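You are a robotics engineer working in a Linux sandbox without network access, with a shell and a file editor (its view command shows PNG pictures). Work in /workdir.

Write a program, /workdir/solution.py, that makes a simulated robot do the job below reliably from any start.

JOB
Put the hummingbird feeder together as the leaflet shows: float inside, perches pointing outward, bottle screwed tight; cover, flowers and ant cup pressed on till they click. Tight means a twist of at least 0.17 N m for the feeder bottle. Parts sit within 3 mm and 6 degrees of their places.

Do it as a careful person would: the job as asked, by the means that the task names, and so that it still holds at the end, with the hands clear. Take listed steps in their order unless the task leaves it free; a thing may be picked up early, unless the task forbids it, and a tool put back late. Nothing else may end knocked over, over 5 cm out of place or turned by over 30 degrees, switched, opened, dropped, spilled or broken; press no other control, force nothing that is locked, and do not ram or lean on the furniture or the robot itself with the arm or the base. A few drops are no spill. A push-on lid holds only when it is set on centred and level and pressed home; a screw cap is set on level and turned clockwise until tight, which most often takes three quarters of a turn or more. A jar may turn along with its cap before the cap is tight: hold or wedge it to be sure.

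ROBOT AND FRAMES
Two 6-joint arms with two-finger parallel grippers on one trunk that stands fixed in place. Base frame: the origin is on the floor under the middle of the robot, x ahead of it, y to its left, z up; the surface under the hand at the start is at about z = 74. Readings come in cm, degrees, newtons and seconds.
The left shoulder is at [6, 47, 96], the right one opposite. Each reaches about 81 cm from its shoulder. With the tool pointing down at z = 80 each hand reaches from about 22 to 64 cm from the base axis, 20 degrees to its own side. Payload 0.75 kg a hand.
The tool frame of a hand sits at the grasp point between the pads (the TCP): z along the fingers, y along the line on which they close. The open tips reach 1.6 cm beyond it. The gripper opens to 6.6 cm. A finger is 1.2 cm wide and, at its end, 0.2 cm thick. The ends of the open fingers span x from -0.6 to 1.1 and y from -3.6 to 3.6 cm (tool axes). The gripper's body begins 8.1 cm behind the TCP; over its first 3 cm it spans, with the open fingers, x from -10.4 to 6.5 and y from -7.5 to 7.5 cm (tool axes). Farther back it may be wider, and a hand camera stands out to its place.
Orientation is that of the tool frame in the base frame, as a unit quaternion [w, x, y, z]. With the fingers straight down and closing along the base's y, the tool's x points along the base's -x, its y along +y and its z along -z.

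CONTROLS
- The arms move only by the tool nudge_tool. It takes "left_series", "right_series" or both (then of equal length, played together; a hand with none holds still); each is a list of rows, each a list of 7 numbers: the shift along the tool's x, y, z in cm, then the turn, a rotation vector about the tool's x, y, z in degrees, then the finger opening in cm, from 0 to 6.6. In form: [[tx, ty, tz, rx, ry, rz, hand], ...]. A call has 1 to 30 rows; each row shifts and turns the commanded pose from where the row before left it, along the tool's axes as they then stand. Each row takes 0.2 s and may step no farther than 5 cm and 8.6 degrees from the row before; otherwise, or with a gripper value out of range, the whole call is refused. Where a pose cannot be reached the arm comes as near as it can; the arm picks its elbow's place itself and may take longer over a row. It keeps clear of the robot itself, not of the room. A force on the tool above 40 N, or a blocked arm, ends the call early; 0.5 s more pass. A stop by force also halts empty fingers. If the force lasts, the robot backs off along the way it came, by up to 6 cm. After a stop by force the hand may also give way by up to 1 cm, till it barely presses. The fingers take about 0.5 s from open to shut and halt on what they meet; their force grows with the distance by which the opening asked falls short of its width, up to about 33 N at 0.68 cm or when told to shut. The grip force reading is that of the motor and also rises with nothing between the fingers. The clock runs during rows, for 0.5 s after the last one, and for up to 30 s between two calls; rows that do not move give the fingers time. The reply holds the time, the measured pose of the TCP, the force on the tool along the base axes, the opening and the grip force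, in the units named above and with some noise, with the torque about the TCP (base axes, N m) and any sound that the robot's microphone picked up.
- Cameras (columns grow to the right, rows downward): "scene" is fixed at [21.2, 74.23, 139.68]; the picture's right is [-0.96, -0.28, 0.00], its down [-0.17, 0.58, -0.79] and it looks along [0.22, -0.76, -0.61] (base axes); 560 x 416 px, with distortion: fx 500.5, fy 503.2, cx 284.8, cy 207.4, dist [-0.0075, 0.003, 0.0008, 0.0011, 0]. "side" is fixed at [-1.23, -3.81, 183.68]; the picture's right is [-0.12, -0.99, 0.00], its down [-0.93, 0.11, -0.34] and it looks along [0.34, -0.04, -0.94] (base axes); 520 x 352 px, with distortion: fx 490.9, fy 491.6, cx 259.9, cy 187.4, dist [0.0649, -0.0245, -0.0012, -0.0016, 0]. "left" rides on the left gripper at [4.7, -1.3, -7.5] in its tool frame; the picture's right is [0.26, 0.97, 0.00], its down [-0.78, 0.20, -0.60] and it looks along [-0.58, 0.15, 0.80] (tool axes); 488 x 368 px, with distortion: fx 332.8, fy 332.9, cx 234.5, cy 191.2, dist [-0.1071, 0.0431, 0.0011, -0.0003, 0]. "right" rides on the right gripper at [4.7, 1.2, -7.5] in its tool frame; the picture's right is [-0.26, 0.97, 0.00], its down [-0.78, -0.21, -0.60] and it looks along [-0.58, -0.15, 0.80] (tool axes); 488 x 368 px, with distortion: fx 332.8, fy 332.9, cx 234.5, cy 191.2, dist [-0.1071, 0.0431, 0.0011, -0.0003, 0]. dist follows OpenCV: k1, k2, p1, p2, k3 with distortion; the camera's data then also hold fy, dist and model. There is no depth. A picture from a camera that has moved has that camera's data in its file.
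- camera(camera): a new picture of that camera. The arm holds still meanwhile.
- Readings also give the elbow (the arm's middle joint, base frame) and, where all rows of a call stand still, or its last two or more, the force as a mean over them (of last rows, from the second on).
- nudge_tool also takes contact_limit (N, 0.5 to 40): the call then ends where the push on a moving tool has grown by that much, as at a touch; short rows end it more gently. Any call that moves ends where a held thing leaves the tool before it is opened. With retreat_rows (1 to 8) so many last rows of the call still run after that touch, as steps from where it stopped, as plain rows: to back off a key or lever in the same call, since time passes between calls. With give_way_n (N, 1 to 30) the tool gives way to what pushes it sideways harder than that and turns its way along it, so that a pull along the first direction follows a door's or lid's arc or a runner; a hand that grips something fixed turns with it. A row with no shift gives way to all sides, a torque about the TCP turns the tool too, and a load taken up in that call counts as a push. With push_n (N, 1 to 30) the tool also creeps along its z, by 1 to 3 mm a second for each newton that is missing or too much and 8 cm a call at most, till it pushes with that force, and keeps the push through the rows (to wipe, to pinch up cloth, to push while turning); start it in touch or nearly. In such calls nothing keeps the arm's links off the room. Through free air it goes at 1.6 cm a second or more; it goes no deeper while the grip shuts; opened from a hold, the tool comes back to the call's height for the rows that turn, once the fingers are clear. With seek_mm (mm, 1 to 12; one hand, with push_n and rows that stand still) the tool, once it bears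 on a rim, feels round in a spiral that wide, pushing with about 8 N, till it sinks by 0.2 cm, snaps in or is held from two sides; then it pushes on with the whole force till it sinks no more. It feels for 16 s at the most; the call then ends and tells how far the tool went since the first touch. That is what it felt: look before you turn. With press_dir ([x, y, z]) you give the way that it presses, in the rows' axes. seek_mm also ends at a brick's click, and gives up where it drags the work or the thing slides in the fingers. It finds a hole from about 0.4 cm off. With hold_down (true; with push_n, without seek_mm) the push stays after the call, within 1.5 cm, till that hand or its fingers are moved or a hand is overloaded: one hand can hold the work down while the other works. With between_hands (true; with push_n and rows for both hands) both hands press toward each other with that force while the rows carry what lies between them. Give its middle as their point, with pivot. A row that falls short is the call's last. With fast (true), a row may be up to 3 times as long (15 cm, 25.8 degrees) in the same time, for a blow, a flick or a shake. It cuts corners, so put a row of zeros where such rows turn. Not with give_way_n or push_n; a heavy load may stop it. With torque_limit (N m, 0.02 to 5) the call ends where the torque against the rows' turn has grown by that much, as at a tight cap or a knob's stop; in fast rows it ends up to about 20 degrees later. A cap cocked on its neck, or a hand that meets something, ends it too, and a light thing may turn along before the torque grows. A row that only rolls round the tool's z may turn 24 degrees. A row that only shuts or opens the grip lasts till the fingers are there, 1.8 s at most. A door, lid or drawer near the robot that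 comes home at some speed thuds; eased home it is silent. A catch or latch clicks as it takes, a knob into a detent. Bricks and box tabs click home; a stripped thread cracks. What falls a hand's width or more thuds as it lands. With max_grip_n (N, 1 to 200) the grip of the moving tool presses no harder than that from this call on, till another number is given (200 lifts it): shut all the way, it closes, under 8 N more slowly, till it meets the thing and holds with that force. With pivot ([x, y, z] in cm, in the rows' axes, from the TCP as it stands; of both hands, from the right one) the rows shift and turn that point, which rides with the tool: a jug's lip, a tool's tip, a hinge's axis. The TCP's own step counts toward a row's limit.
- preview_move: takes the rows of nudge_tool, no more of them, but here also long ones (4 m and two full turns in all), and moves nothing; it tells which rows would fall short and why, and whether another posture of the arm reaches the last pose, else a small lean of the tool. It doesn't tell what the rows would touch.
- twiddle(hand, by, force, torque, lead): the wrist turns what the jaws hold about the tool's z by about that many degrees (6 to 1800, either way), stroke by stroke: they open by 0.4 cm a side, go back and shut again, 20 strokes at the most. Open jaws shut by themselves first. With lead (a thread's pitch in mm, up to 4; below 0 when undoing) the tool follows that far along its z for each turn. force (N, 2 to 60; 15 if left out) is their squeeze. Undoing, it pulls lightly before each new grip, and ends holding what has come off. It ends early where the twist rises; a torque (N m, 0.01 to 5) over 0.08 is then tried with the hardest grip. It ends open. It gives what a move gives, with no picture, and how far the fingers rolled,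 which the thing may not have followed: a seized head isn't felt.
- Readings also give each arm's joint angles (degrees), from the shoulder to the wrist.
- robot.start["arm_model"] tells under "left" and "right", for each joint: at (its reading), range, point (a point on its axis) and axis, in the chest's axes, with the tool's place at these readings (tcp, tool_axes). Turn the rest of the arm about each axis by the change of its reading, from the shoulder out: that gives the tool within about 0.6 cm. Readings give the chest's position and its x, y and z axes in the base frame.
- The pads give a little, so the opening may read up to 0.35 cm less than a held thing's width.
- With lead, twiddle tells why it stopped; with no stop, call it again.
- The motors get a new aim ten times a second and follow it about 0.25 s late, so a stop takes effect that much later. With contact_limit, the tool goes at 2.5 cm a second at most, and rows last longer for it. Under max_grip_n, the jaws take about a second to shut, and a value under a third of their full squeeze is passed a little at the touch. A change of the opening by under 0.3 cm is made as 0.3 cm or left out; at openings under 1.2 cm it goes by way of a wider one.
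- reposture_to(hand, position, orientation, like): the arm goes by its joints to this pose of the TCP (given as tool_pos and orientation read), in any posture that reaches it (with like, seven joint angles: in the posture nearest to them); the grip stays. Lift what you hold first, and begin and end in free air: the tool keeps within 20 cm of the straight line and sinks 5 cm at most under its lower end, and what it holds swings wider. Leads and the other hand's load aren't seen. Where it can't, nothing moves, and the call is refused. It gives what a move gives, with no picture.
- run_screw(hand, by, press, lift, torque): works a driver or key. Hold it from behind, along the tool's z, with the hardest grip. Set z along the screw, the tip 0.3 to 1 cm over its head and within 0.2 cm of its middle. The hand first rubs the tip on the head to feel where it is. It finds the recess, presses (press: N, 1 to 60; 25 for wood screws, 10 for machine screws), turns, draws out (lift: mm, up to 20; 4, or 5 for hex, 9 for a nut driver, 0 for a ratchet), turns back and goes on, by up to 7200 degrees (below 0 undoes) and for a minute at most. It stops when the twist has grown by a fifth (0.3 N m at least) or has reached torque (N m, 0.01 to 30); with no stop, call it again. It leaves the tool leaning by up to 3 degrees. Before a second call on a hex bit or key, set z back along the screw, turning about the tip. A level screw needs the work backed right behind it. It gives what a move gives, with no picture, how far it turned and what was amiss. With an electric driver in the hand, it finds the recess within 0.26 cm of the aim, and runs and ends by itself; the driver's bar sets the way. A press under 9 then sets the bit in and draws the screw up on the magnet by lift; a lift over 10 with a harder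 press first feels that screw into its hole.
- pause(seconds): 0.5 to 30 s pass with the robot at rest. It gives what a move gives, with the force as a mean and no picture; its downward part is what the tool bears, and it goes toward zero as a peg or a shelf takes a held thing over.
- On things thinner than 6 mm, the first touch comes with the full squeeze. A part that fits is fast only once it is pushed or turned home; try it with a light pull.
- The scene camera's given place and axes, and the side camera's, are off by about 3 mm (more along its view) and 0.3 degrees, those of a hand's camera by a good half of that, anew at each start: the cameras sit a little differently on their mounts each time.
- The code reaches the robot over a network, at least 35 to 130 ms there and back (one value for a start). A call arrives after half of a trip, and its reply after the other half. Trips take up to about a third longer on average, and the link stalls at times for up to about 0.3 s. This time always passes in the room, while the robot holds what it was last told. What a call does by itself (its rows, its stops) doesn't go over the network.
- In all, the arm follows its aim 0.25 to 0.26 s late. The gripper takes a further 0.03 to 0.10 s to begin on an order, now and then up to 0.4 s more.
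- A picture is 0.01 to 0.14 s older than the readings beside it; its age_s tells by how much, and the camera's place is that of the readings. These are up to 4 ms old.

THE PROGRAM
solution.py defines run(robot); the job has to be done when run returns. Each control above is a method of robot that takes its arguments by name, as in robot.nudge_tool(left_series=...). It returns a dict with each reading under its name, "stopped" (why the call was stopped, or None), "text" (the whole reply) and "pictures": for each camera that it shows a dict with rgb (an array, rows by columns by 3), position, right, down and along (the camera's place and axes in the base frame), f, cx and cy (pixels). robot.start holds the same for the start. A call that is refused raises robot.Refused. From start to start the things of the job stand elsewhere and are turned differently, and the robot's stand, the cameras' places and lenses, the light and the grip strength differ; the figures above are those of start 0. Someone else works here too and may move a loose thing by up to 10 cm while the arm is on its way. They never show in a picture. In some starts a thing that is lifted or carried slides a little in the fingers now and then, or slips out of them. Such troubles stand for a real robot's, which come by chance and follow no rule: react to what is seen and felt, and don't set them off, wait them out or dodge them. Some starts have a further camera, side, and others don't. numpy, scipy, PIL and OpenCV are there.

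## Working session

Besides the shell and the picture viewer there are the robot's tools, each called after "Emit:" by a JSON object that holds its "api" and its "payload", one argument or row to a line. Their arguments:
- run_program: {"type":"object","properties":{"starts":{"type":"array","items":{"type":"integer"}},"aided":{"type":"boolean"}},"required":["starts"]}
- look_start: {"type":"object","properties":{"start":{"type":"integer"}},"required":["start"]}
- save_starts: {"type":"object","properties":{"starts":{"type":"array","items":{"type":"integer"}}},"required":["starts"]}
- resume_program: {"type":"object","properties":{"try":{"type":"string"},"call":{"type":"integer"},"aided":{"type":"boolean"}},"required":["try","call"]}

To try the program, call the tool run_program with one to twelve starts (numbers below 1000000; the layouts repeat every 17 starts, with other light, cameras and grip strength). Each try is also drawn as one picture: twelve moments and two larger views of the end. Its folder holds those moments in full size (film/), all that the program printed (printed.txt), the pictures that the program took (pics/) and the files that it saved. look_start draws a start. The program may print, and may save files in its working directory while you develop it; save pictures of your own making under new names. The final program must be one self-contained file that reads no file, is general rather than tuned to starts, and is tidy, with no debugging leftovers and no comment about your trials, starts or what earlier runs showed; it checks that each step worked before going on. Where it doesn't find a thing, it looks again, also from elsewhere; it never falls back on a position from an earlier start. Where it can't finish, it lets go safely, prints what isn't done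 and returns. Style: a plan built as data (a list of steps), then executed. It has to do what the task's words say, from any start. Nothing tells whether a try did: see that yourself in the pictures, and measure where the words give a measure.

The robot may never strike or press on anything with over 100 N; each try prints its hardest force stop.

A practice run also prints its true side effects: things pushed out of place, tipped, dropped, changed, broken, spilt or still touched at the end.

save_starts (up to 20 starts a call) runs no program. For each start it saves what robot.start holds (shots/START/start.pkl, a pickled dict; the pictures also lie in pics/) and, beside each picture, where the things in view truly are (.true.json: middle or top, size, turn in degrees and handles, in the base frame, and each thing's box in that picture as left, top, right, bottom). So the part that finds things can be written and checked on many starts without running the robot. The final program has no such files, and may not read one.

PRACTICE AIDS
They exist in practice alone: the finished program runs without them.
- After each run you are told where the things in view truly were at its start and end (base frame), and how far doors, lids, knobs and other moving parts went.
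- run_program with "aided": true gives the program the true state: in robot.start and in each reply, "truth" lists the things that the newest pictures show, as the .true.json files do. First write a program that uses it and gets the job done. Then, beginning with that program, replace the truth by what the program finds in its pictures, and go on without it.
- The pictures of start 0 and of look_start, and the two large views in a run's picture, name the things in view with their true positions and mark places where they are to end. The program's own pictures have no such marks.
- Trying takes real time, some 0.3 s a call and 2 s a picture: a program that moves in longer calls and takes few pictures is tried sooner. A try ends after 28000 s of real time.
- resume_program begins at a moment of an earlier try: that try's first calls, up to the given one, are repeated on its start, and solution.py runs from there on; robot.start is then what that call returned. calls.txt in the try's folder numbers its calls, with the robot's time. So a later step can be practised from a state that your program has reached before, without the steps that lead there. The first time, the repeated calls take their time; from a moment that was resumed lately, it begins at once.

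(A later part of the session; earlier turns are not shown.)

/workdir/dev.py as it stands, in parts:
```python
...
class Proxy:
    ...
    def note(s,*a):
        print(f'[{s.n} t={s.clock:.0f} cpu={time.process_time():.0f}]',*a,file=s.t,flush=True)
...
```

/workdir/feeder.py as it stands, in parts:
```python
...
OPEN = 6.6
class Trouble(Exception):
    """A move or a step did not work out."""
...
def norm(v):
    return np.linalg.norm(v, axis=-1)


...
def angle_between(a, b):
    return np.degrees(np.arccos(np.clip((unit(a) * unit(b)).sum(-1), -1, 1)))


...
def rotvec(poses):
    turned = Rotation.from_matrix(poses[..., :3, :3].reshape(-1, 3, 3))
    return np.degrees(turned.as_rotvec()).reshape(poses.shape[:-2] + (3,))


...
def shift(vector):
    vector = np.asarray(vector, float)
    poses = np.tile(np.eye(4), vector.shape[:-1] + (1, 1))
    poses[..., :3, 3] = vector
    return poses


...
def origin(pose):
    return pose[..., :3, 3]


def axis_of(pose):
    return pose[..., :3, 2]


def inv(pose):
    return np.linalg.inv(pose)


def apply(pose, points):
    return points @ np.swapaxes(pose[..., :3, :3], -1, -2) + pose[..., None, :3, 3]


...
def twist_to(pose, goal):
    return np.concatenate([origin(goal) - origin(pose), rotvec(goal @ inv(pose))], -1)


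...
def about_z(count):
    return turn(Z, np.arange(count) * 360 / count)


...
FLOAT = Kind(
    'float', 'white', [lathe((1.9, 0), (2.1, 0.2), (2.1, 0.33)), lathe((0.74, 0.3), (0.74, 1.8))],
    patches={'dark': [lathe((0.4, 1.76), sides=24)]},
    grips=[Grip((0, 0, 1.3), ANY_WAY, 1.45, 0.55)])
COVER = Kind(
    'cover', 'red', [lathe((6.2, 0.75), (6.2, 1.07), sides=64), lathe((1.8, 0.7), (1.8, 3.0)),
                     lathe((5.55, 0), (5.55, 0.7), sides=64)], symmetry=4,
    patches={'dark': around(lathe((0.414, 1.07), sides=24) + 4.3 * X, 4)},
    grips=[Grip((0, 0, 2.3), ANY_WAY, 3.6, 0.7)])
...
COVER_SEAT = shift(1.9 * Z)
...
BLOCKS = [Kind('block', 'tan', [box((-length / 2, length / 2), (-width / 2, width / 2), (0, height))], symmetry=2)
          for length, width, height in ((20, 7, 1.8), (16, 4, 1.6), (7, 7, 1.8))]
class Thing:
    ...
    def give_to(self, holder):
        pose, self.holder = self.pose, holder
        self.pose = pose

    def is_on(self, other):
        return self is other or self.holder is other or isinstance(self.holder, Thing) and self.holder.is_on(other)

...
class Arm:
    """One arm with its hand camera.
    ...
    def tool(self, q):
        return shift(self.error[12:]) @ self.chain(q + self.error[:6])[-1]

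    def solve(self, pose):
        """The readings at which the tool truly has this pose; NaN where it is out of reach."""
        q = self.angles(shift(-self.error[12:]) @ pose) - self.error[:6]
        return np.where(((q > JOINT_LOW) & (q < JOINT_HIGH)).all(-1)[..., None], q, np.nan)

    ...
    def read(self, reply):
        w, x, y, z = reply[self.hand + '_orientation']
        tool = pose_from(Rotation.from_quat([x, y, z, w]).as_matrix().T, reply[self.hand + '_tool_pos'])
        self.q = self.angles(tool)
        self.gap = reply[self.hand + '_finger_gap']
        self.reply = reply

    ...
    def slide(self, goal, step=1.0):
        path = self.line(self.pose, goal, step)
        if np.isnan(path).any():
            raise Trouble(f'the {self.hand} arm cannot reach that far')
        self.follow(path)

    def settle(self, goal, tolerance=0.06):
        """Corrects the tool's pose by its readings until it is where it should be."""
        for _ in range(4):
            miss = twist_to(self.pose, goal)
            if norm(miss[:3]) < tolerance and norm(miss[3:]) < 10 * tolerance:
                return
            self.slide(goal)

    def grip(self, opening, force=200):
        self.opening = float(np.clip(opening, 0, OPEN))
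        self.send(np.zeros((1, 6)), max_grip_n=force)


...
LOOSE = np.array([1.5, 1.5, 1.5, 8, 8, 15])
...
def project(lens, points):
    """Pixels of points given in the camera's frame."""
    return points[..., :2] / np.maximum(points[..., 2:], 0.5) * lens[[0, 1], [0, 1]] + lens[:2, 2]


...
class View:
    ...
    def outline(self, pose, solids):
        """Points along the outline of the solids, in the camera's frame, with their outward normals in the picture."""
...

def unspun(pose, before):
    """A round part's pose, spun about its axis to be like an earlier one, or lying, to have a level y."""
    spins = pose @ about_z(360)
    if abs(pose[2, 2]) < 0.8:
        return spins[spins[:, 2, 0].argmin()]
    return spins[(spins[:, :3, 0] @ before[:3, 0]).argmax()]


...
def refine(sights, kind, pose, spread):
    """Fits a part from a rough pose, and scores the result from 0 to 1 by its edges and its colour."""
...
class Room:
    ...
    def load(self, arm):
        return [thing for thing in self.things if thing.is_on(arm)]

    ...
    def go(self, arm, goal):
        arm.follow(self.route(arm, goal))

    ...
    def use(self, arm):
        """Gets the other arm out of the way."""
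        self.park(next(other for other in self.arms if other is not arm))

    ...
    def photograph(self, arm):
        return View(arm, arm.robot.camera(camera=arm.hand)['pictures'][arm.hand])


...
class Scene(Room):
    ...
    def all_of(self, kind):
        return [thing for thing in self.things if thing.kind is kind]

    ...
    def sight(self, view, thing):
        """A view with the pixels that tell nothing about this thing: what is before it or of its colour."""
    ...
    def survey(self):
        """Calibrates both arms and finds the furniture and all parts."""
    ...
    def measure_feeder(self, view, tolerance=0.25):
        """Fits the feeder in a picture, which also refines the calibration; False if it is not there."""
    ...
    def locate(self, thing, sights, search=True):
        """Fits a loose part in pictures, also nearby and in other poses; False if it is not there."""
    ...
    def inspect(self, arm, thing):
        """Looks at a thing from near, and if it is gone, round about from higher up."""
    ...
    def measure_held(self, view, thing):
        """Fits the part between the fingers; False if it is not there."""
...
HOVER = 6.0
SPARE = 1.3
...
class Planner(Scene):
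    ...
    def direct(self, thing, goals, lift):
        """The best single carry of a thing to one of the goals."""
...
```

```bash
cd /workdir && cat src/60_scene.py src/70_planner.py
```

```text
# ---------------------------------------------------------------- knowing where things are

class Scene(Room):
    """The room together with the ways of finding things in it and of keeping track of them."""

    def __init__(self, robot):
        super().__init__(robot)
        self.calibration = Calibration(self.arms)
        self.table = np.array([[18, -80], [90, 80]])
        self.leaflet = fixture('leaflet', (0, 1), (-1, 1), (0, 1), shift([200, 0, 0]))
        self.feeder, self.touched = None, True

    def all_of(self, kind):
        return [thing for thing in self.things if thing.kind is kind]

    def on_table_top(self, spot):
        behind = apply(inv(self.leaflet.pose), spot)[0]
        return (spot[:2] > self.table[0]).all() and (spot[:2] < self.table[1]).all() and (behind[0] < 0 or abs(behind[1]) > 21)

    def sight(self, view, thing):
        """A view with the pixels that tell nothing about this thing: what is before it or of its colour."""
        eye = origin(view.camera)

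        def hides(other):
            if other is thing or other.kind in BLOCKS:
                return False
            if other.kind.colour == thing.kind.colour or (other.kind.colour, thing.kind.colour) == ('red', 'pink'):
                return True
            if thing.is_on(other) or thing.is_on(view.arm):
                return False
            return other.is_on(thing) or norm(other.centre - eye) < norm(thing.centre - eye)

        return view, view.hiding(filter(hides, self.things))

    def spotted(self, kind, views, known, spread=RESTING):
        """Matches of a kind to whatever the known things leave unexplained in the views, the surest first."""
        matches = []
        for view in views:
            hidden = view.hiding([thing for thing in known if thing.kind not in BLOCKS] + [self.leaflet], 5)
            for blob in candidates(view, kind, hidden, self.on_table_top):
                match = recognise([(view, hidden)], kind, blob, spread)
                if match.score > 0.5:
                    match.score *= min(1, 0.55 + 0.5 * in_sight(view, kind, match.pose, hidden))
                    matches.append(match)
        return sorted(matches, key=lambda match: -match.score)

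    def discover(self, kind, views):
        """Adds the parts of a kind that are still missing and that the views show."""
        for match in self.spotted(kind, views, self.things):
            thing = Thing(kind, match.pose)
            apart = all(other.distance(thing.centre[None]) > 0.4 * kind.looks.radius
                        for other in self.things if other.kind not in BLOCKS)
            if match.score > 0.45 and apart and len(self.all_of(kind)) < kind.count:
                self.things.append(thing)
                thing.score = match.score

    # the first look round

    def sweep(self, arm, aside):
        """Pictures of an arm's half of the table from above."""
        side, views = arm.side, []
        near = [shift([24, (y + aside) * side, 99]) @ turn(Y, 14) for y in (58, 41, 23, 5)]
        far = [shift([42, (y + aside) * side, 100]) @ turn(Z, -side * yaw) @ turn(Y, -4)
               for y, yaw in ((8, 8), (25, 0), (41, 0), (58, 0))]
        self.use(arm)
        arm.grip(OPEN)
        for pose in near + far:
            self.go(arm, arm.solve(pose @ DOWN))
            views.append(self.photograph(arm))
        return views

    def calibrate(self, arm):
        """Looks at the base in many postures, which shows how the arm differs from its readings."""
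        self.use(arm)
        postures, used = [], 0
        while used < 8 and len(postures) < 12:
            points = apply(self.feeder.pose, lathe((8.5, 1), (6, 2.6), sides=12))
            postures.append(self.viewpoint(arm, points, (23, 34), np.array(postures), slant=50))
            self.go(arm, postures[-1])
            used += self.measure_feeder(self.photograph(arm), tolerance=1.0 if used > 1 else 5.0)
        if used < 5:
            raise Trouble(f'the {arm.hand} camera does not see the base')

    def survey(self):
        """Calibrates both arms and finds the furniture and all parts."""
        unknown = [fixture('things', (18, 100), (-100, 100), (0, 88)),
                   fixture('leaflet', (0, 30), (-100, 100), (0, 31), shift([48, 0, TABLE]) @ turn(Y, 29.7))]
        self.furniture += unknown
        views = []
        for aside in (0, 8, 4):
            for arm in self.arms:
                views += self.sweep(arm, aside)
                remove_cast(arm, [view for view in views if view.arm is arm])
            if self.feeder is None:
                match = best_of(self.spotted(BASE, views, [], LOOSE))
                if match.score < 0.7:
                    continue
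                self.feeder = Thing(BASE, on_table(BASE, levelled(match.pose)))
                self.things.append(self.feeder)
                for arm in self.arms[::-1]:
                    self.calibrate(arm)
                self.table = np.array(find_table(views))
                self.leaflet = find_leaflet(views, self.table[1, 0])
            for kind in PARTS[1:]:
                self.discover(kind, views)
            if all(len(self.all_of(kind)) == kind.count for kind in PARTS):
                break
        if self.feeder is None:
            raise Trouble('the base is nowhere to be seen')
        self.things += find_blocks(views, self.things, self.on_table_top)
        self.furniture = [thing for thing in self.furniture if thing not in unknown]
        self.furniture += [self.leaflet, fixture('wall', (self.table[1, 0], 200), (-200, 200), (0, 200))]

    # looking again

    def measure_feeder(self, view, tolerance=0.25):
        """Fits the feeder in a picture, which also refines the calibration; False if it is not there."""
        feeder = self.feeder
        sights = [self.sight(view, feeder)]
        match = refine(sights, feeder.kind, feeder.pose, LOOSE)
        if match.score < 0.8:
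            sights = [(view, view.hiding(self.load(view.arm)))]
            near = candidates(view, feeder.kind, sights[0][1], lambda spot: norm(spot - feeder.centre) < 16)
            match = best_of([match] + [recognise(sights, feeder.kind, blob, LOOSE) for blob in near])
        if match.score < 0.7 or match.points < 100:
            return False
        same = match.pose @ about_z(4)
        match.pose = same[norm(twist_to(same, feeder.pose)[:, 3:]).argmin()]
        change = twist_to(feeder.pose, match.pose)
        if self.touched or norm(change[:2]) > tolerance or abs(change[5]) > 6 * tolerance:
            self.calibration.begin_stay(match.pose)
        self.calibration.add(view, match)
        feeder.pose, self.touched = self.calibration.stays[-1], False
        return True

    def locate(self, thing, sights, search=True):
        """Fits a loose part in pictures, also nearby and in other poses; False if it is not there."""
        kind, (view, hidden) = thing.kind, sights[-1]
        match = refine(sights, kind, thing.pose, KNOWN)
        if search and (match.score < 0.85 or kind is PERCH):
            near = candidates(view, kind, hidden, lambda spot: norm((spot - thing.centre)[:2]) < 14 and self.on_table_top(spot))
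            match = best_of([match] + [recognise(sights, kind, blob) for blob in near])
            if match.score < 0.8 and len(sights) > 1 and kind in (PERCH, FLOWER):
                odd = best_of(recognise(sights, kind, blob, LOOSE, ANY_TURN) for blob in near)
                match = odd if odd.score > match.score + 0.05 else match
        if match.score < 0.55 or match.points < 25:
            return False
        thing.pose = match.pose if kind.symmetry else unspun(match.pose, thing.pose)
        return True

    def inspect(self, arm, thing):
        """Looks at a thing from near, and if it is gone, round about from higher up."""
        self.use(arm)
        size, postures, sights = thing.kind.looks.radius, [], []
        for attempt in range(7):
            points = apply(thing.pose, thing.kind.looks.points[::1 + len(thing.kind.looks.points) // 40])
            distances = 13 + size, 18 + size
            if attempt > 1 and not sights:
                points, distances = thing.centre + lathe((5, 0), (11, 0), sides=12), (27, 36)
            postures.append(self.viewpoint(arm, points, distances, np.array(postures), slant=35))
            self.go(arm, postures[-1])
            view = self.photograph(arm)
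            if thing is self.feeder:
                if self.measure_feeder(view):
                    return
                continue
            sights = sights[-1:] + [self.sight(view, thing)]
            found = self.locate(thing, sights)
            if found and (len(sights) > 1 or thing.kind is not PERCH and distances[0] < 27):
                return
            if not found:
                unsure = candidates(view, thing.kind, sights[-1][1], lambda spot: norm(spot - thing.centre) < 3)
                sights = sights[-1:] if unsure or self.locate(thing, sights[-1:]) else []
        raise Trouble(f'the {thing.kind.name} is not where it was')

    def measure_held(self, view, thing):
        """Fits the part between the fingers; False if it is not there."""
        sights = [self.sight(view, thing)]
        match = fit(sights, thing.kind, thing.pose, HELD, (12, 8, 5, 3, 2), view.arm.pose[:3, :3])
        if match.share < 0.4 or match.points < 20:
            return False
        thing.pose = match.pose
        return True
# ---------------------------------------------------------------- choosing arm, grasp and goal

HOVER = 6.0
SPARE = 1.3
RELAY_COST = 4.0


@cache
def grasps(kind):
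    """All poses of the tool on a part in which the fingers fit round it, and the grip of each."""
    poses, grips = [], []
    for grip in kind.grips:
        frames = np.array([pose_from([np.cross(axis, -Z), axis, -Z], grip.centre) for axis in grip.axes])
        tools = frames[:, None, None] @ turn(Y, np.arange(-180, 180, 7.5))[:, None] @ about_z(2) @ shift(grip.depth * Z - PAD)
        tools = tools.reshape(-1, 4, 4)
        for gap in (grip.width + 0.4, min(grip.width + SPARE, OPEN)):
            hand = np.vstack([finger(gap, side, z) for side in (-1, 1) for z in np.arange(1.6, -6, -0.3)] + [HAND_BODY])
            tools = tools[kind.bulk.distance(apply(tools, hand)).min(1) > 0.02]
        poses += list(tools)
        grips += [grip] * len(tools)
    return np.array(poses), grips


@dataclass
class Move:
    """One carry: an arm takes a thing with a grasp and brings it to a goal, a seat or a spot on the table."""
    cost: float
    arm: Arm = None
    thing: Thing = None
    grasp: np.ndarray = None
    grip: Grip = None
    goal: np.ndarray = None
    seat: int = None


class Planner(Scene):
    """Weighs up the ways of bringing a part somewhere."""

    @staticmethod
    def strain(arm, tools):
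        """How awkward these poses of the tool are: far from upright or near the ends of the joints' travel."""
        tilt = angle_between(axis_of(tools), -Z)
        cost = np.full(tilt.shape, np.inf)
        q = arm.solve(tools[tilt < 62])
        near_end = np.maximum(1 - np.minimum(q - JOINT_LOW, JOINT_HIGH - q) / [10, 12, 25, 40, 15, 25], 0)
        cost[tilt < 62] = np.nan_to_num((tilt[tilt < 62] / 28) ** 2 + 2 * np.square(near_end).sum(-1), nan=np.inf)
        return cost

    def effort(self, arm, tools, grips, lift, obstacles):
        """The cost of having the tool in these poses, with room to come and go and to lift the part."""
        cost = self.strain(arm, tools)
        gaps = np.broadcast_to([min(grip.width + SPARE, OPEN) for grip in grips], cost.shape)
        for gap in np.unique(gaps):
            chosen = np.isfinite(cost) & (gaps == gap)
            _, first, same = np.unique(np.int32(np.round(tools[chosen][:, :3].reshape(-1, 12) * 50 + 0.123)), axis=0,
                                       return_index=True, return_inverse=True)
            poses, room = tools[chosen][first], np.ones(len(first))
            for way in (poses, poses @ shift(-2 * Z), poses @ shift(-HOVER * Z), shift(lift * Z) @ poses):
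                postures = arm.solve(way)
                room[np.isnan(postures[:, 0])] = 0
                for part in np.array_split(np.flatnonzero(room > 0.1), 1 + len(poses) // 200):
                    room[part] = np.minimum(room[part], self.clearance(arm, postures[part], gap, obstacles))
            cost[chosen] += np.where(room > 0.1, 2 * (1 - room) ** 2, np.inf)[same.ravel()]
        return cost

    def fetching(self, arm, thing):
        """The cost of each grasp on a thing where it lies."""
        poses, grips = grasps(thing.kind)
        return self.effort(arm, thing.pose @ poses, grips, 3, self.obstacles(thing, arm)) + [grip.cost for grip in grips]

    def direct(self, thing, goals, lift):
        """The best single carry of a thing to one of the goals."""
        poses, grips = grasps(thing.kind)
        best = Move(np.inf)
        for arm in self.arms:
            fetch = self.fetching(arm, thing)
            usable = np.flatnonzero(fetch < min(best.cost, fetch.min() + 6))
            if len(usable):
                cost = fetch[usable] + self.effort(arm, goals[:, None] @ poses[usable], [grips[k] for k in usable],
                                                   lift, self.obstacles(thing, arm))
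                goal, index = np.unravel_index(cost.argmin(), cost.shape)
                if cost.min() < best.cost:
                    best = Move(cost.min(), arm, thing, poses[usable[index]], grips[usable[index]], goals[goal], goal)
        return best

    def free_spots(self, spared, inset, step=2):
        """Spots on the table top and the free room round each."""
        spots = grid(np.arange(max(self.table[0, 0], 20) + inset, self.table[1, 0] - inset, step),
                     np.arange(self.table[0, 1] + inset, self.table[1, 1] - inset, step), [TABLE])
        spots = spots[[self.on_table_top(spot) for spot in spots]]
        room = np.full(len(spots), 99.0)
        for obstacle in self.obstacles(*spared)[2:]:
            shape = obstacle.kind.bulk
            outline = apply(obstacle.pose, shape.points)
            outline = outline[outline[:, 2] < TABLE + 15, :2] if obstacle.kind.name != 'wall' else outline[:, :2]
            hull = cv2.convexHull(np.float32(outline))
            room = np.minimum(room, [-cv2.pointPolygonTest(hull, tuple(map(float, spot[:2])), True) for spot in spots])
        return spots, room

    def relay(self, thing, goals, lift):
        """The best first carry of a series that lays a part down and takes it anew till it can go to a goal."""
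        kind, (poses, grips) = thing.kind, grasps(thing.kind)
        spots, room = self.free_spots([thing], 3 + kind.looks.radius)
        crowded = np.maximum(kind.looks.radius + 6 - room, 0) ** 2 / 8 + np.where(room < kind.looks.radius + 1.5, np.inf, 0)
        reach = np.array([np.maximum(np.abs(norm((spots - arm.shoulder)[:, :2]) - 44) - 6, 0) ** 2 / 80 for arm in self.arms])
        chosen = {index for score in (*reach, reach.sum(0)) for index in spread_out(spots, score + crowded, 2, 5)}
        places = [(spots[index], crowded[index], yaw, drop) for index in chosen for yaw in about_z(12) for drop in kind.drops]
        let_go, resting = (on_table(kind, np.array([shift(spot) @ yaw @ drop[k] @ shift(-kind.looks.centre)
                                                    for spot, _, yaw, drop in places])) for k in (0, 1))
        penalty = RELAY_COST + np.array([crowd + angle_between(drop[0][2, :3], drop[1][2, :3]) / 40 for _, crowd, _, drop in places])
        extra = np.array([grip.cost for grip in grips])

        def over_table(arm, places):
            tools = places[:, None] @ poses
            cost = self.strain(arm, tools)
            for index, grip in enumerate(grips):
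                hand = np.vstack([finger_points(min(grip.width + SPARE, OPEN))[[0, 1, 4, 5, 60, 61, 64, 65]], HAND_BODY[::3]])
                cost[apply(tools[:, index], hand)[..., 2].min(-1) < TABLE + 0.2, index] = np.inf
            return cost

        seat = [self.effort(arm, goals[:, None] @ poses, grips, lift, self.obstacles(thing, arm)).min(0)
                + np.where(extra > 2, np.inf, 0) for arm in self.arms]
        put, take = ([over_table(arm, places) for arm in self.arms] for places in (let_go, resting))
        onward = np.full(len(places), np.inf)
        for _ in range(3):
            held = [np.minimum(seat[k], (put[k] + (onward + penalty)[:, None]).min(0)) for k in range(2)]
            onward = np.min([(take[k] + held[k] + extra).min(1) for k in range(2)], 0)
        best = Move(np.inf)
        for k, arm in enumerate(self.arms):
            cost = self.fetching(arm, thing) + put[k] + (onward + penalty)[:, None]
            order = np.argsort(cost, axis=None)[:min(np.isfinite(cost).sum(), 400)]
            place, index = np.unravel_index(order, cost.shape)
            if len(order):
                total = cost[place, index] - put[k][place, index] + self.effort(
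                    arm, let_go[place] @ poses[index], [grips[i] for i in index], 3, self.obstacles(thing, arm))
                if total.min() < best.cost:
                    place, index = place[total.argmin()], index[total.argmin()]
                    best = Move(total.min(), arm, thing, poses[index], grips[index], let_go[place])
        return best


def spread_out(spots, cost, count, apart):
    """The indices of the cheapest few spots that lie well apart."""
    chosen = []
    for index in np.argsort(cost)[:np.isfinite(cost).sum()]:
        if len(chosen) < count and all(norm(spots[index] - spots[other]) >= apart for other in chosen):
            chosen.append(index)
    return chosen
```

```bash
cd /workdir && cat dev.py data.py fake.py solution.py o6.py p1.py mont.py
```

```text
"""development helpers: logging proxy, truth"""
import pickle, time, sys, os, json, numpy as np
import cv2; cv2.setNumThreads(1)
np.set_printoptions(precision=2,suppress=True,linewidth=200)
class Proxy:
    def __init__(s,robot):
        s.robot=robot; s.start=robot.start; s.Refused=robot.Refused; s.n=0; s.log=[]; s.truth=robot.start.get('truth'); s.clock=robot.start.get('clock',0); s.tag=''
        s.f=open('calls.pkl','wb'); s.t=open('log.txt','w'); s.last=robot.start
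    def note(s,*a):
        print(f'[{s.n} t={s.clock:.0f} cpu={time.process_time():.0f}]',*a,file=s.t,flush=True)
    def __getattr__(s,name):
        f=getattr(s.robot,name)
        def call(**k):
            r=f(**k); s.n+=1; s.clock=r.get('clock',s.clock)
            if 'truth' in r and r['truth'] and name=='camera': s.truth=r['truth']
            if 'left_tool_pos' in r: s.last=r
            q={a:b for a,b in r.items() if a!='pictures'}
            q['pictures']={c:{a:b for a,b in p.items() if a!='rgb'} for c,p in r.get('pictures',{}).items()}
            pickle.dump((s.n,name,k,q,s.tag),s.f); s.f.flush(); return r
        return call
def load(run):
    out=[]; f=open(f'/workdir/runs/{run}/calls.pkl','rb')
    while True:
        try: out.append(pickle.load(f))
        except EOFError: return out
NAMES={'feeder base':'base','feeder float':'float','feeder cover':'cover','feeder flower':'flower','feeder perch':'perch','feeder bottle':'bottle','ant cup':'ant cup'}
def truth_pose(F,t):
    kind={k.name:k for k in F.PARTS}[NAMES[t['name']]]
    R=F.turn(F.Z,t['yaw'])@F.turn(F.Y,t['tilt']); c={'perch':[1.4,0,-.85],'bottle':[0,0,6.35],'ant cup':[0,0,1.9]}.get(kind.name,kind.looks.centre)
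    return kind,F.shift(t['centre'])@R@F.shift(-np.array(c,float))
import os; os.environ['OMP_NUM_THREADS']=os.environ['OPENBLAS_NUM_THREADS']='1'
from dev import *
import feeder as F
from feeder import *
from mont import mont
import glob
RUNS=[f'006_start{s}' for s in (0,1,5,7,8,9,11,12,15,16)]
def views(run,tags=None,error=None):
    D=pickle.load(open(f'/workdir/runs/{run}/data.pkl','rb'))
    class R: start=D['start']
    arms={h:Arm(R,h) for h in('left','right')}
    for h in arms: arms[h].error=(error or D['error'])[h]
    files=sorted(f for f in glob.glob(f'/workdir/runs/{run}/pics/*.png') if not os.path.basename(f).startswith('000')); out=[]; i=0
    for n,name,k,q,tag in load(run):
        if name=='camera':
            h=k['camera']; f=files[i]; i+=1
            if tags and tag not in tags and tag!='sweep': continue
            p=dict(q['pictures'][h],rgb=cv2.imread(f)[...,::-1]); v=View(arms[h],p); v.tag=tag; v.truth=q.get('truth') or []; v.n=n; v.rgb=p['rgb']; out.append(v)
        elif 'left_tool_pos' in q:
            for a in arms.values(): a.read(q)
    for a in arms.values():
        remove_cast(a,[v for v in out if v.arm is a and v.tag=='sweep'])
        for v in out:
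            if v.arm is a and v.tag!='sweep': v.image/=a.cast
    return [v for v in out if not tags or v.tag in tags],D,arms
def show(v,g=.7): return np.uint8(np.clip(255*(np.maximum(v.image,0)/255)**g,0,255)).copy()
def overlay(im,v,pose,solids,col=(0,255,255),k=1):
    p,n=v.outline(pose,solids)
    for x,y in (project(v.lens,p)+.5)*k-.5:
        if 0<=y<im.shape[0]-1 and 0<=x<im.shape[1]-1: im[int(round(y)),int(round(x))]=col

def crop(v,c,r,size=100,im=None):
    u=v.pixels(np.array([c],float))[0]; k=size/2/(r*v.lens[0,0]/norm(np.array(c)-origin(v.camera)))
    return cv2.warpAffine(show(v) if im is None else im,np.c_[k*np.eye(2),size/2-k*u],(size,size),flags=cv2.INTER_CUBIC)
"""kinematic dry run without pictures"""
import pickle,numpy as np
from feeder import *
class Fake:
    Refused=ValueError
    def __init__(s,n):
        s.start=pickle.load(open(f'/workdir/shots/{n}/start.pkl','rb')); s.r=dict(s.start,stopped=None)
        s.T={h:Arm(s,h).pose for h in('left','right')}
    def nudge_tool(s,**k):
        for h in s.T:
            for w in k.get(h+'_series',[]):
                assert norm(np.array(w[:3]))<5 and norm(np.array(w[3:6]))<8.6 or w[3]==w[4]==0,w
                s.T[h]=s.T[h]@shift(w[:3])@rot(w[3:6]); s.r[h+'_finger_gap']=w[6]; s.r['clock']+=.2
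            x,y,z,w=Rotation.from_matrix(s.T[h][:3,:3]).as_quat(); s.r[h+'_orientation']=[w,x,y,z]; s.r[h+'_tool_pos']=origin(s.T[h])
        s.r['clock']+=.6; return dict(s.r)
    def camera(s,camera):
        import glob,json
        return dict(pictures=s.start['pictures'],truth=sum([json.load(open(f))['things'] for f in glob.glob('/workdir/shots/5/pics/*.true.json')],[]))
import os; os.environ['OMP_NUM_THREADS']=os.environ['OPENBLAS_NUM_THREADS']='1'
import sys; sys.path.insert(0,'/workdir')
from dev import *
import feeder as F
from feeder import *
def run(robot):
    P=Proxy(robot); room=Room(P); truth={}
    def snap(arm,tag):
        P.tag=tag; v=room.photograph(arm)
        for t in P.truth or []:
            if not any(k[0]==t['name'] and norm(np.array(k[1])-t['centre'])<1.5 for k in truth): truth[(t['name'],tuple(t['centre']))]=t
        return v
    clutter=fixture('clutter',(18,100),(-100,100),(0,88)); slab=fixture('leaflet',(0,40),(-100,100),(0,31),shift([50,0,74])@turn(Y,29.7))
    room.furniture+=[clutter,slab]
    for arm in room.arms: room.park(arm)
    views=[]
    for arm in room.arms:
        s=arm.side
        for T in [shift([24,y*s,99])@turn(Y,14)@DOWN for y in (58,41,23,5)]+[shift([42,y*s,100])@turn(Z,-s*yaw)@turn(Y,-4)@DOWN for y,yaw in ((8,8),(25,0),(41,0),(58,0))]:
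            room.go(arm,arm.solve(T)); views.append(snap(arm,'sweep'))
        room.park(arm)
    P.note('swept')
    tb=[t for t in truth.values() if t['name']=='feeder base'][0]; W=truth_pose(F,tb)[1]
    cal=Calibration(room.arms); cal.begin_stay(W)
    for arm in room.arms:
        room.use(arm); seen=[]
        for i in range(7):
            W=cal.stays[0]; pts=apply(W,lathe((8.5,1),(6,2.6),sides=12))
            q=room.viewpoint(arm,pts,(24,34),np.array(seen),slant=50); room.go(arm,q); seen.append(q); v=snap(arm,'cal')
            u=v.pixels(origin(W)[None]+Z)[0]; B=[b for b in blobs(v,'red',v.blocked) if b.sum()>2500]
            if not B: P.note('no blob'); continue
            b=min(B,key=lambda b:norm(middle(b)-u))
            sc,m=recognise(v,BASE,b,v.blocked,LOOSE)
            if m is None: P.note('no match'); continue
            c=m.pose@about_z(4); c=c[norm(twist_to(c,W)[:,3:]).argmin()]; m.pose=c
            d=twist_to(W,c)
            if sc>.6: cal.add(v,m)
            P.note(arm.hand,round(sc,2),round(m.share,2),m.points,d,arm.error[:12])
    P.note('base',twist_to(truth_pose(F,tb)[1],cal.stays[0]))
    room.furniture.remove(clutter); room.furniture.remove(slab)
    for t in truth.values():
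        if t['name']=='flower block':
            c=t['centre']; room.furniture+=[fixture('leaflet',(0,3),(-21.5,21.5),(0,31),shift([c[0]+8.5,c[1]-25,74])@turn(Y,29.7)),fixture('wall',(c[0]+29,200),(-200,200),(0,200))]
        if 'block' in t['name']:
            a,b,h=t['size']; room.furniture.append(fixture('block',(-a/2,a/2),(-b/2,b/2),(0,h),shift([*t['centre'][:2],74])@turn(Z,t['yaw'])))
        elif t['name'] in NAMES: room.things.append(Thing(*truth_pose(F,t)))
    for arm in room.arms[::-1]:
        room.use(arm)
        for th in sorted(room.things,key=lambda t:-abs(t.centre[1])):
            if (th.centre[1]>0)!=(arm.side>0) or th.kind is BASE: continue
            for k,d in enumerate(((13,16),(17,23))):
                if th.kind in(COVER,BOTTLE): d=(d[0]+5,d[1]+5)
                elif k and th.kind is FLOWER: continue
                try: room.go(arm,room.viewpoint(arm,apply(th.pose,th.kind.looks.points[::3]),d,arm.q[None][:k],slant=35)); snap(arm,th.kind.name)
                except Trouble as e: P.note(th.kind.name,e)
    pickle.dump(dict(truth=list(truth.values()),error={a.hand:a.error for a in room.arms},start={k:v for k,v in robot.start.items()}),open('data.pkl','wb'))
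    P.note('done')
from data import *
def err(th,D):
    best=None
    for t in D['truth']:
        if NAMES.get(t['name'])==th.kind.name:
            T=truth_pose(F,t)[1]; d=th.centre-apply(T,th.kind.looks.centre)[0]
            if best is None or norm(d)<norm(best[0]):
                s=th.kind.symmetry; a=norm(twist_to(th.pose@about_z(s),T)[:,3:]).min() if s else angle_between(axis_of(T),axis_of(th.pose)); best=(d,a)
    return best
def scene(run,V,D,A):
    class R: start=D['start']
    S=Scene(R); S.arms=list(A.values()); W=[v for v in V if v.tag=='sweep']
    S.table=np.array(find_table(W)); S.leaflet=find_leaflet(W,S.table[1,0])
    for k in PARTS: S.discover(k,W)
    S.things+=find_blocks(W,S.things,S.on_table_top); return S
if __name__=='__main__':
  for run in RUNS:
    V,D,A=views(run,['sweep']); t0=time.time(); S=scene(run,V,D,A)
    print(run[9:],'%.1fs'%(time.time()-t0),len(S.things),' '.join('%s %.2f %.1f %.0f|'%(th.kind.name[:3],th.score,norm(err(th,D)[0]),err(th,D)[1]) for th in S.things if th.kind not in BLOCKS))
from o6 import *
for k in PARTS: t=time.time(); print(k.name,len(grasps(k)[0]),'%.2f'%(time.time()-t))
SEAT={FLOAT:(shift(.3*Z)[None],24),COVER:(COVER_SEAT[None],4),FLOWER:(about_z(4)@shift([4.3,0,2.05]),20),PERCH:(about_z(4)@shift([7.5,0,2.57]),1),BOTTLE:(shift(3*Z)[None],24),CUP:(shift(14.8*Z)[None],24)}
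Scene=Planner
import o6; o6.Scene=Planner
for run in [RUNS[int(i)] for i in sys.argv[1].split(',')]:
    V,D,A=views(run); S=scene(run,V,D,A); S.furniture+=[S.leaflet,fixture('wall',(S.table[1,0],200),(-200,200),(0,200))]; fe=S.all_of(BASE)[0]; print(run)
    for k,(seats,n) in SEAT.items():
        if k is FLOWER: fe.kind=covered_base(COVER_SEAT); S.things=[t for t in S.things if t.kind not in(COVER,FLOAT)]
        goals=(fe.pose@seats[:,None]@about_z(n)).reshape(-1,4,4)
        for th in S.all_of(k):
            t=time.time(); m=S.direct(th,goals,3); t1=time.time()-t; tl=lambda T:round(angle_between(axis_of(T),-Z))
            o='%s up%.1f %.1f %.1fs'%(k.name,th.pose[2,2],m.cost,t1)+(' %s tilts %d %d'%(m.arm.hand,tl(th.pose@m.grasp),tl(m.goal@m.grasp)) if m.arm else '')
            if m.cost>5:
                t=time.time(); m=S.relay(th,goals,3); o+=' RELAY %.1f %.1fs'%(m.cost,time.time()-t)+(' %s tilts %d %d at %s up %s w%.1f'%(m.arm.hand,tl(th.pose@m.grasp),tl(m.goal@m.grasp),origin(m.goal).round(),m.goal[2,:3],m.grip.width) if m.arm else '')
            print('  ',o)
import numpy as np, cv2, pickle
def pics(run):
    L=pickle.load(open(f'/workdir/runs/{run}/log.pkl','rb'))
    return [dict(e['r']['pictures'][e['cam']],tag=e['tag'],cam=e['cam'],read=e['read'],truth=e['r'].get('truth')) for e in L if e['kind']=='pic']
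def mont(ims,path,cols=4,labels=None,gain=1.0):
    h=max(i.shape[0] for i in ims); w=max(i.shape[1] for i in ims); rows=(len(ims)+cols-1)//cols
    M=np.zeros((rows*h,cols*w,3),np.uint8)
    for k,i in enumerate(ims):
        i=np.ascontiguousarray(np.clip(255*(i/255.)**(1/gain),0,255).astype(np.uint8))
        if i.ndim==2: i=np.dstack([i]*3)
        if labels: cv2.putText(i,str(labels[k]),(3,14),0,0.5,(0,255,255),1)
        M[k//cols*h:k//cols*h+i.shape[0],k%cols*w:k%cols*w+i.shape[1]]=i
    cv2.imwrite(path,M[:,:,::-1])
```

View /workdir/start0/pics/000_scene.png

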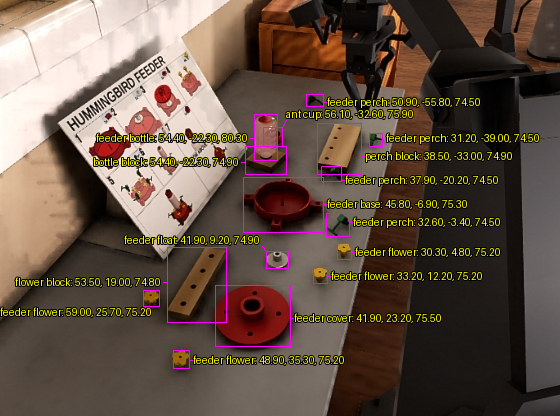

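```bash
cd /workdir && python - <<'P'
import json,glob
for f in sorted(glob.glob('shots/0/pics/*.true.json'))[:4]:
    d=json.load(open(f)); print(f,[k for k in d])
d=json.load(open('shots/0/pics/000_scene.true.json'))
for t in d['things']: print({k:v for k,v in t.items() if k!='box'})
P
ls view | tail -30; ls runs
```

```text
shots/0/pics/000_left.true.json ['time_s', 'things']
shots/0/pics/000_right.true.json ['time_s', 'things']
shots/0/pics/000_scene.true.json ['time_s', 'things']
shots/0/pics/000_side.true.json ['time_s', 'things']
{'name': 'feeder base', 'centre': [45.8, -6.9, 75.3], 'size': [16.8, 16.8, 2.6], 'yaw': -83.0, 'tilt': 0, 'foot_top_z': [74.0, 76.6]}
{'name': 'feeder float', 'centre': [41.9, 9.2, 74.9], 'size': [4.2, 4.0, 1.8], 'yaw': 128.0, 'tilt': 0, 'foot_top_z': [74.0, 75.8]}
{'name': 'feeder perch', 'centre': [31.2, -39.0, 74.5], 'size': [4.2, 3.0, 3.1], 'yaw': -101.0, 'tilt': 38, 'foot_top_z': [72.0, 77.1]}
{'name': 'feeder perch', 'centre': [37.9, -20.2, 74.5], 'size': [4.2, 3.0, 3.1], 'yaw': 6.0, 'tilt': 38, 'foot_top_z': [72.0, 77.1]}
{'name': 'feeder perch', 'centre': [50.9, -55.8, 74.5], 'size': [4.2, 3.0, 3.1], 'yaw': -142.0, 'tilt': 38, 'foot_top_z': [72.0, 77.1]}
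{'name': 'feeder perch', 'centre': [32.6, -3.4, 74.5], 'size': [4.2, 3.0, 3.1], 'yaw': 55.0, 'tilt': 38, 'foot_top_z': [72.0, 77.1]}
{'name': 'feeder cover', 'centre': [41.9, 23.2, 75.5], 'size': [12.4, 12.4, 3.0], 'yaw': 104.0, 'tilt': 0, 'foot_top_z': [74.0, 77.0]}
{'name': 'feeder flower', 'centre': [48.9, 35.3, 75.2], 'size': [2.4, 2.5, 2.5], 'yaw': 138.0, 'tilt': 0, 'foot_top_z': [74.0, 76.5]}
{'name': 'feeder flower', 'centre': [59.0, 25.7, 75.2], 'size': [2.4, 2.5, 2.5], 'yaw': 126.0, 'tilt': 0, 'foot_top_z': [74.0, 76.5]}
{'name': 'feeder flower', 'centre': [30.3, 4.8, 75.2], 'size': [2.4, 2.5, 2.5], 'yaw': 102.0, 'tilt': 0, 'foot_top_z': [74.0, 76.5]}
{'name': 'feeder flower', 'centre': [33.2, 12.2, 75.2], 'size': [2.4, 2.5, 2.5], 'yaw': -74.0, 'tilt': 0, 'foot_top_z': [74.0, 76.5]}
{'name': 'feeder bottle', 'centre': [54.4, -22.3, 80.3], 'size': [5.2, 5.2, 12.7], 'yaw': -103.0, 'tilt': 0, 'foot_top_z': [74.0, 86.7]}
{'name': 'ant cup', 'centre': [56.1, -32.6, 75.9], 'size': [4.6, 4.6, 3.8], 'yaw': 24.0, 'tilt': 0, 'foot_top_z': [74.0, 77.8]}
{'name': 'perch block', 'centre': [38.5, -33.0, 74.9], 'size': [20.0, 7.0, 1.8], 'yaw': -90.0, 'tilt': 0, 'foot_top_z': [74.0, 75.8]}
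{'name': 'bottle block', 'centre': [54.4, -22.3, 74.9], 'size': [7.0, 7.0, 1.8], 'yaw': -103.0, 'tilt': 0, 'foot_top_z': [74.0, 75.8]}
{'name': 'flower block', 'centre': [53.5, 19.0, 74.8], 'size': [16.0, 4.0, 1.6], 'yaw': -90.0, 'tilt': 0, 'foot_top_z': [74.0, 75.6]}
a.png
b.png
c.png
m_scene0.png
m_scene1.png
m_side0.png
m_side1.png
002_start0
003_start0
004_start13
004_start2
005_start13
005_start2
005_start8
006_start0
006_start1
006_start11
006_start12
006_start15
006_start16
006_start5
006_start7
006_start8
006_start9
```

```bash
cd /workdir && python - <<'P'
import re
def sub(f,a,b):
    s=open(f).read(); assert s.count(a)==1,(f,a,s.count(a)); open(f,'w').write(s.replace(a,b))
sub('src/60_scene.py',"""                self.things.append(thing)
                thing.score = match.score
""","""                self.things.append(thing)
""")
sub('src/60_scene.py',"""        same = match.pose @ about_z(4)
        match.pose = same[norm(twist_to(same, feeder.pose)[:, 3:]).argmin()]
""","""        match.pose = spun_like(feeder.kind, match.pose, feeder.pose)
""")
sub('src/60_scene.py',"""        feeder.pose, self.touched = self.calibration.stays[-1], False
""","""        feeder.pose, self.touched = fit(sights, feeder.kind, self.calibration.stays[-1], NEAR, (3, 2)).pose, False
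""")
sub('src/60_scene.py',"match.pose if kind.symmetry else unspun(match.pose, thing.pose)","spun_like(kind, match.pose, thing.pose)")
sub('src/35_recognition.py','''def unspun(pose, before):
    """A round part's pose, spun about its axis to be like an earlier one, or lying, to have a level y."""
    spins = pose @ about_z(360)
    if abs(pose[2, 2]) < 0.8:
        return spins[spins[:, 2, 0].argmin()]
    return spins[(spins[:, :3, 0] @ before[:3, 0]).argmax()]
''','''def spun_like(kind, pose, before):
    """Of the poses that look the same, the one most like an earlier one; a round part lies with its y level."""
    spins = pose @ about_z(kind.symmetry or 720)
    if not kind.symmetry and abs(pose[2, 2]) < 0.8:
        return spins[spins[:, 2, 0].argmin()]
    return spins[norm(twist_to(spins, before)[:, 3:]).argmin()]
''')
sub('src/30_vision.py',"HELD =","NEAR = np.array([0.1, 0.1, 0.06, 0.1, 0.1, 0.4])\nHELD =")
sub('src/20_arm.py','''    def grip(self, opening, force=200):''','''    def push(self, direction, force, seconds=1.0, **options):
        """Creeps along a direction of the base frame till it pushes with that force."""
        press_dir = [float(value) for value in direction @ self.pose[:3, :3]]
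        return self.send(np.zeros((round(5 * seconds), 6)), push_n=force, press_dir=press_dir, **options)

    def grip(self, opening, force=200):''')
sub('src/70_planner.py','HOVER = 6.0','HOVER = 5.0')
P
cat > src/80_skills.py <<'E'
# ---------------------------------------------------------------- handling parts

class Handler(Planner):
    """Takes parts, carries them and sets them down."""

    def go_to(self, arm, pose):
        posture = arm.solve(pose)
        if np.isnan(posture).any():
            raise Trouble(f'the {arm.hand} arm cannot reach that far')
        self.go(arm, posture)

    def pick(self, move):
        """Takes a thing and lifts it; False if it has turned out to lie otherwise than was thought."""
        arm, thing, planned = move.arm, move.thing, move.thing.pose
        self.use(arm)
        arm.opening = arm.gap = min(move.grip.width + SPARE, OPEN)
        self.go_to(arm, thing.pose @ move.grasp @ shift(-HOVER * Z))
        view = self.photograph(arm)
        if not (self.measure_feeder(view) if thing is self.feeder else self.locate(thing, [self.sight(view, thing)])):
            self.inspect(arm, thing)
            return False
        change = twist_to(planned, thing.pose)
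        if norm(change[:3]) > 1 or norm(change[3:]) > 12:
            return False
        goal = thing.pose @ move.grasp
        arm.slide(goal @ shift(-2.5 * Z))
        arm.slide(goal)
        arm.settle(goal, 0.1)
        arm.grip(0)
        self.touched |= thing is self.feeder
        if abs(arm.gap + 0.15 - move.grip.width) > 0.35:
            self.let_go(arm, move.grip.width)
            raise Trouble(f'the fingers missed the {thing.kind.name}')
        thing.give_to(arm)
        arm.slide(shift(3 * Z) @ arm.pose)
        self.check_held(arm, thing)
        return True

    def check_held(self, arm, thing):
        view = self.photograph(arm)
        if not self.measure_held(view, thing):
            raise Trouble(f'the {thing.kind.name} is not between the fingers')
        return view

    def let_go(self, arm, width, holder=None):
        for thing in self.things:
            if thing.holder is arm:
                thing.give_to(holder)
        arm.grip(width + SPARE)
        arm.slide(arm.pose @ shift(-HOVER * Z))

    def lay_down(self, move):
        arm, thing = move.arm, move.thing
        self.go_to(arm, shift(2.5 * Z) @ move.goal @ inv(thing.place))
        self.check_held(arm, thing)
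        arm.slide(shift(0.05 * Z) @ move.goal @ inv(thing.place))
        self.let_go(arm, move.grip.width)

    def line_up(self, arm, thing, seat, height):
        """Holds a part this high over its seat, by the pictures of both."""
        def goal(height):
            return self.feeder.pose @ seat @ shift(height * Z) @ inv(thing.place)

        self.go_to(arm, goal(height + 2.5))
        if not self.measure_feeder(self.check_held(arm, thing)):
            self.inspect(arm, self.feeder)
            self.go_to(arm, goal(height + 2.5))
        arm.slide(goal(height + 0.4))
        view = self.photograph(arm)
        self.measure_feeder(view)
        self.measure_held(view, thing)
        arm.settle(goal(height + 0.3), 0.04)
        arm.slide(goal(height), 0.2)
E
cat > state.py <<'E'
"""pickling the workshop for resume"""
import pickle, numpy as np
def table(F): return {('k',i):k for i,k in enumerate(F.PARTS+F.BLOCKS)}
def save(F,S,path,extra=None):
    T={id(k):n for n,k in table(F).items()}; rb=S.arms[0].robot
    class P(pickle.Pickler):
        def persistent_id(s,o): return 'robot' if o is rb else T.get(id(o))
    P(open(path,'wb')).dump((S.__dict__,extra))
def restore(F,cls,robot,path):
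    T=table(F)
    class U(pickle.Unpickler):
        def persistent_load(s,n): return robot if n=='robot' else T[n]
    S=cls.__new__(cls); d,extra=U(open(path,'rb')).load(); S.__dict__.update(d); return S,extra
E
cat > exp.py <<'E'
"""helpers for experiments on the robot"""
import os; os.environ['OMP_NUM_THREADS']=os.environ['OPENBLAS_NUM_THREADS']='1'
import sys; sys.path.insert(0,'/workdir')
from dev import *
import feeder as F, state, traceback
from feeder import *
def show(v,g=.7): return np.uint8(np.clip(255*(np.maximum(v.image,0)/255)**g,0,255)).copy()
def overlay(im,v,pose,solids,col=(0,255,255)):
    p,n=v.outline(pose,solids)
    for x,y in project(v.lens,p):
        if 0<=y<im.shape[0]-1 and 0<=x<im.shape[1]-1: im[int(round(y)),int(round(x))]=col
def instrument(cls,P):
    """log calls of the main methods; save overlays of each picture with the state after it was used"""
    os.makedirs('ov',exist_ok=True); last=[]
    def draw(S):
        if last:
            v,n=last[0]; im=show(v)
            for t in S.things:
                if t.kind not in BLOCKS and norm(t.centre-origin(v.camera))<45 and apply(inv(v.camera),t.centre)[0,2]>3:
                    pose=v.arm.tool(v.q)@inv(v.arm.pose)@t.pose if t.is_on(v.arm) else t.pose
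                    for sol in [t.kind.solids]+list(t.kind.patches.values()): overlay(im,v,pose,sol,(255,0,255) if t.is_on(v.arm) else (0,255,255))
            cv2.imwrite('ov/%03d.png'%n,im[...,::-1])
    def wrap(name):
        f=getattr(cls,name)
        def g(S,*a,**k):
            th=next((x for x in a if isinstance(x,Thing)),None) or (S.feeder if name=='measure_feeder' else None); before=th.pose if th else None
            r=f(S,*a,**k)
            if name=='photograph': last[:]=[(r,P.n)]; draw(S)
            else:
                P.note(name,th.kind.name if th else '',r,twist_to(before,th.pose) if th else '',getattr(F,'LAST','')); draw(S)
            return r
        setattr(cls,name,g)
    for n in ('photograph','measure_feeder','locate','measure_held'): wrap(n)
    ofit=F.fit
    def fit(*a,**k):
        m=ofit(*a,**k); F.LAST='share %.2f pts %d'%(m.share,m.points); return m
    F.fit=fit
    osend=Arm.send
    def send(s,rows,**k):
        r=osend(s,rows,**k)
        odd={a:b for a,b in r.items() if not a.startswith(('left_','right_','chest')) and a not in('text','pictures','clock','truth') and b is not None}
        if odd or k: P.note('  send',s.hand,len(rows),{a:(np.round(b,2) if a=='press_dir' else b) for a,b in k.items()},'gap',s.gap,'F',r[s.hand+'_force'],'T',r[s.hand+'_ft_torque'],odd)
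        return r
    Arm.send=send
def rel(S,thing):
    """thing in the feeder's frame"""
    T=inv(S.feeder.pose)@thing.pose; return np.r_[origin(T),rotvec(T)]
def checkpoint(S,P,name,extra=None):
    state.save(F,S,f'state_{P.n}.pkl',extra); P.note('CHECKPOINT',name,P.n)
E
cat > solution.py <<'E'
import sys; sys.path.insert(0,'/workdir')
from exp import *
def run(robot):
    P=Proxy(robot); instrument(Handler,P)
    try:
        S=Handler(P); S.survey(); checkpoint(S,P,'survey')
        for t in S.things: P.note(t.kind.name,t.centre)
        def fetch(th,seats,spins,lift):
            for _ in range(4):
                goals=(S.feeder.pose@seats[:,None]@about_z(spins)).reshape(-1,4,4)
                m=S.direct(th,goals,lift); seat=inv(S.feeder.pose)@m.goal
                P.note('MOVE',th.kind.name,m.cost,m.arm.hand,angle_between(axis_of(th.pose@m.grasp),-Z),angle_between(axis_of(m.goal@m.grasp),-Z))
                if S.pick(m): return m,seat
        th=S.all_of(FLOAT)[0]; m,seat=fetch(th,shift(.3*Z)[None],24,5); arm=m.arm
        S.line_up(arm,th,seat,2.3); P.note('entry',rel(S,th))
        arm.slide(S.feeder.pose@seat@shift(.15*Z)@inv(th.place),.5); P.note('in',rel(S,th)); S.photograph(arm)
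        S.let_go(arm,m.grip.width,S.feeder); v=S.photograph(arm); S.measure_feeder(v)
        th.pose=refine([S.sight(v,th)],th.kind,th.pose,LOOSE).pose; P.note('seen',rel(S,th)); checkpoint(S,P,'float')
        S.things.remove(th)
        th=S.all_of(COVER)[0]; m,seat=fetch(th,COVER_SEAT[None],4,3.5); arm=m.arm
        S.line_up(arm,th,seat,.9); P.note('entry',rel(S,th)); checkpoint(S,P,'cover entry',(m,seat))
        for f in (8,16,25):
            r=arm.push(-Z,f,1.6); P.note('pushed',f,rel(S,th)); P.note(r['text'])
        S.photograph(arm)
        S.let_go(arm,m.grip.width,S.feeder); v=S.photograph(arm)
        th.pose=refine([(v,v.blocked)],th.kind,th.pose,LOOSE).pose; P.note('seen',rel(S,th)); checkpoint(S,P,'cover')
    except Exception: P.note(traceback.format_exc())
E
./build.sh
```

```text
1423 feeder.py
```

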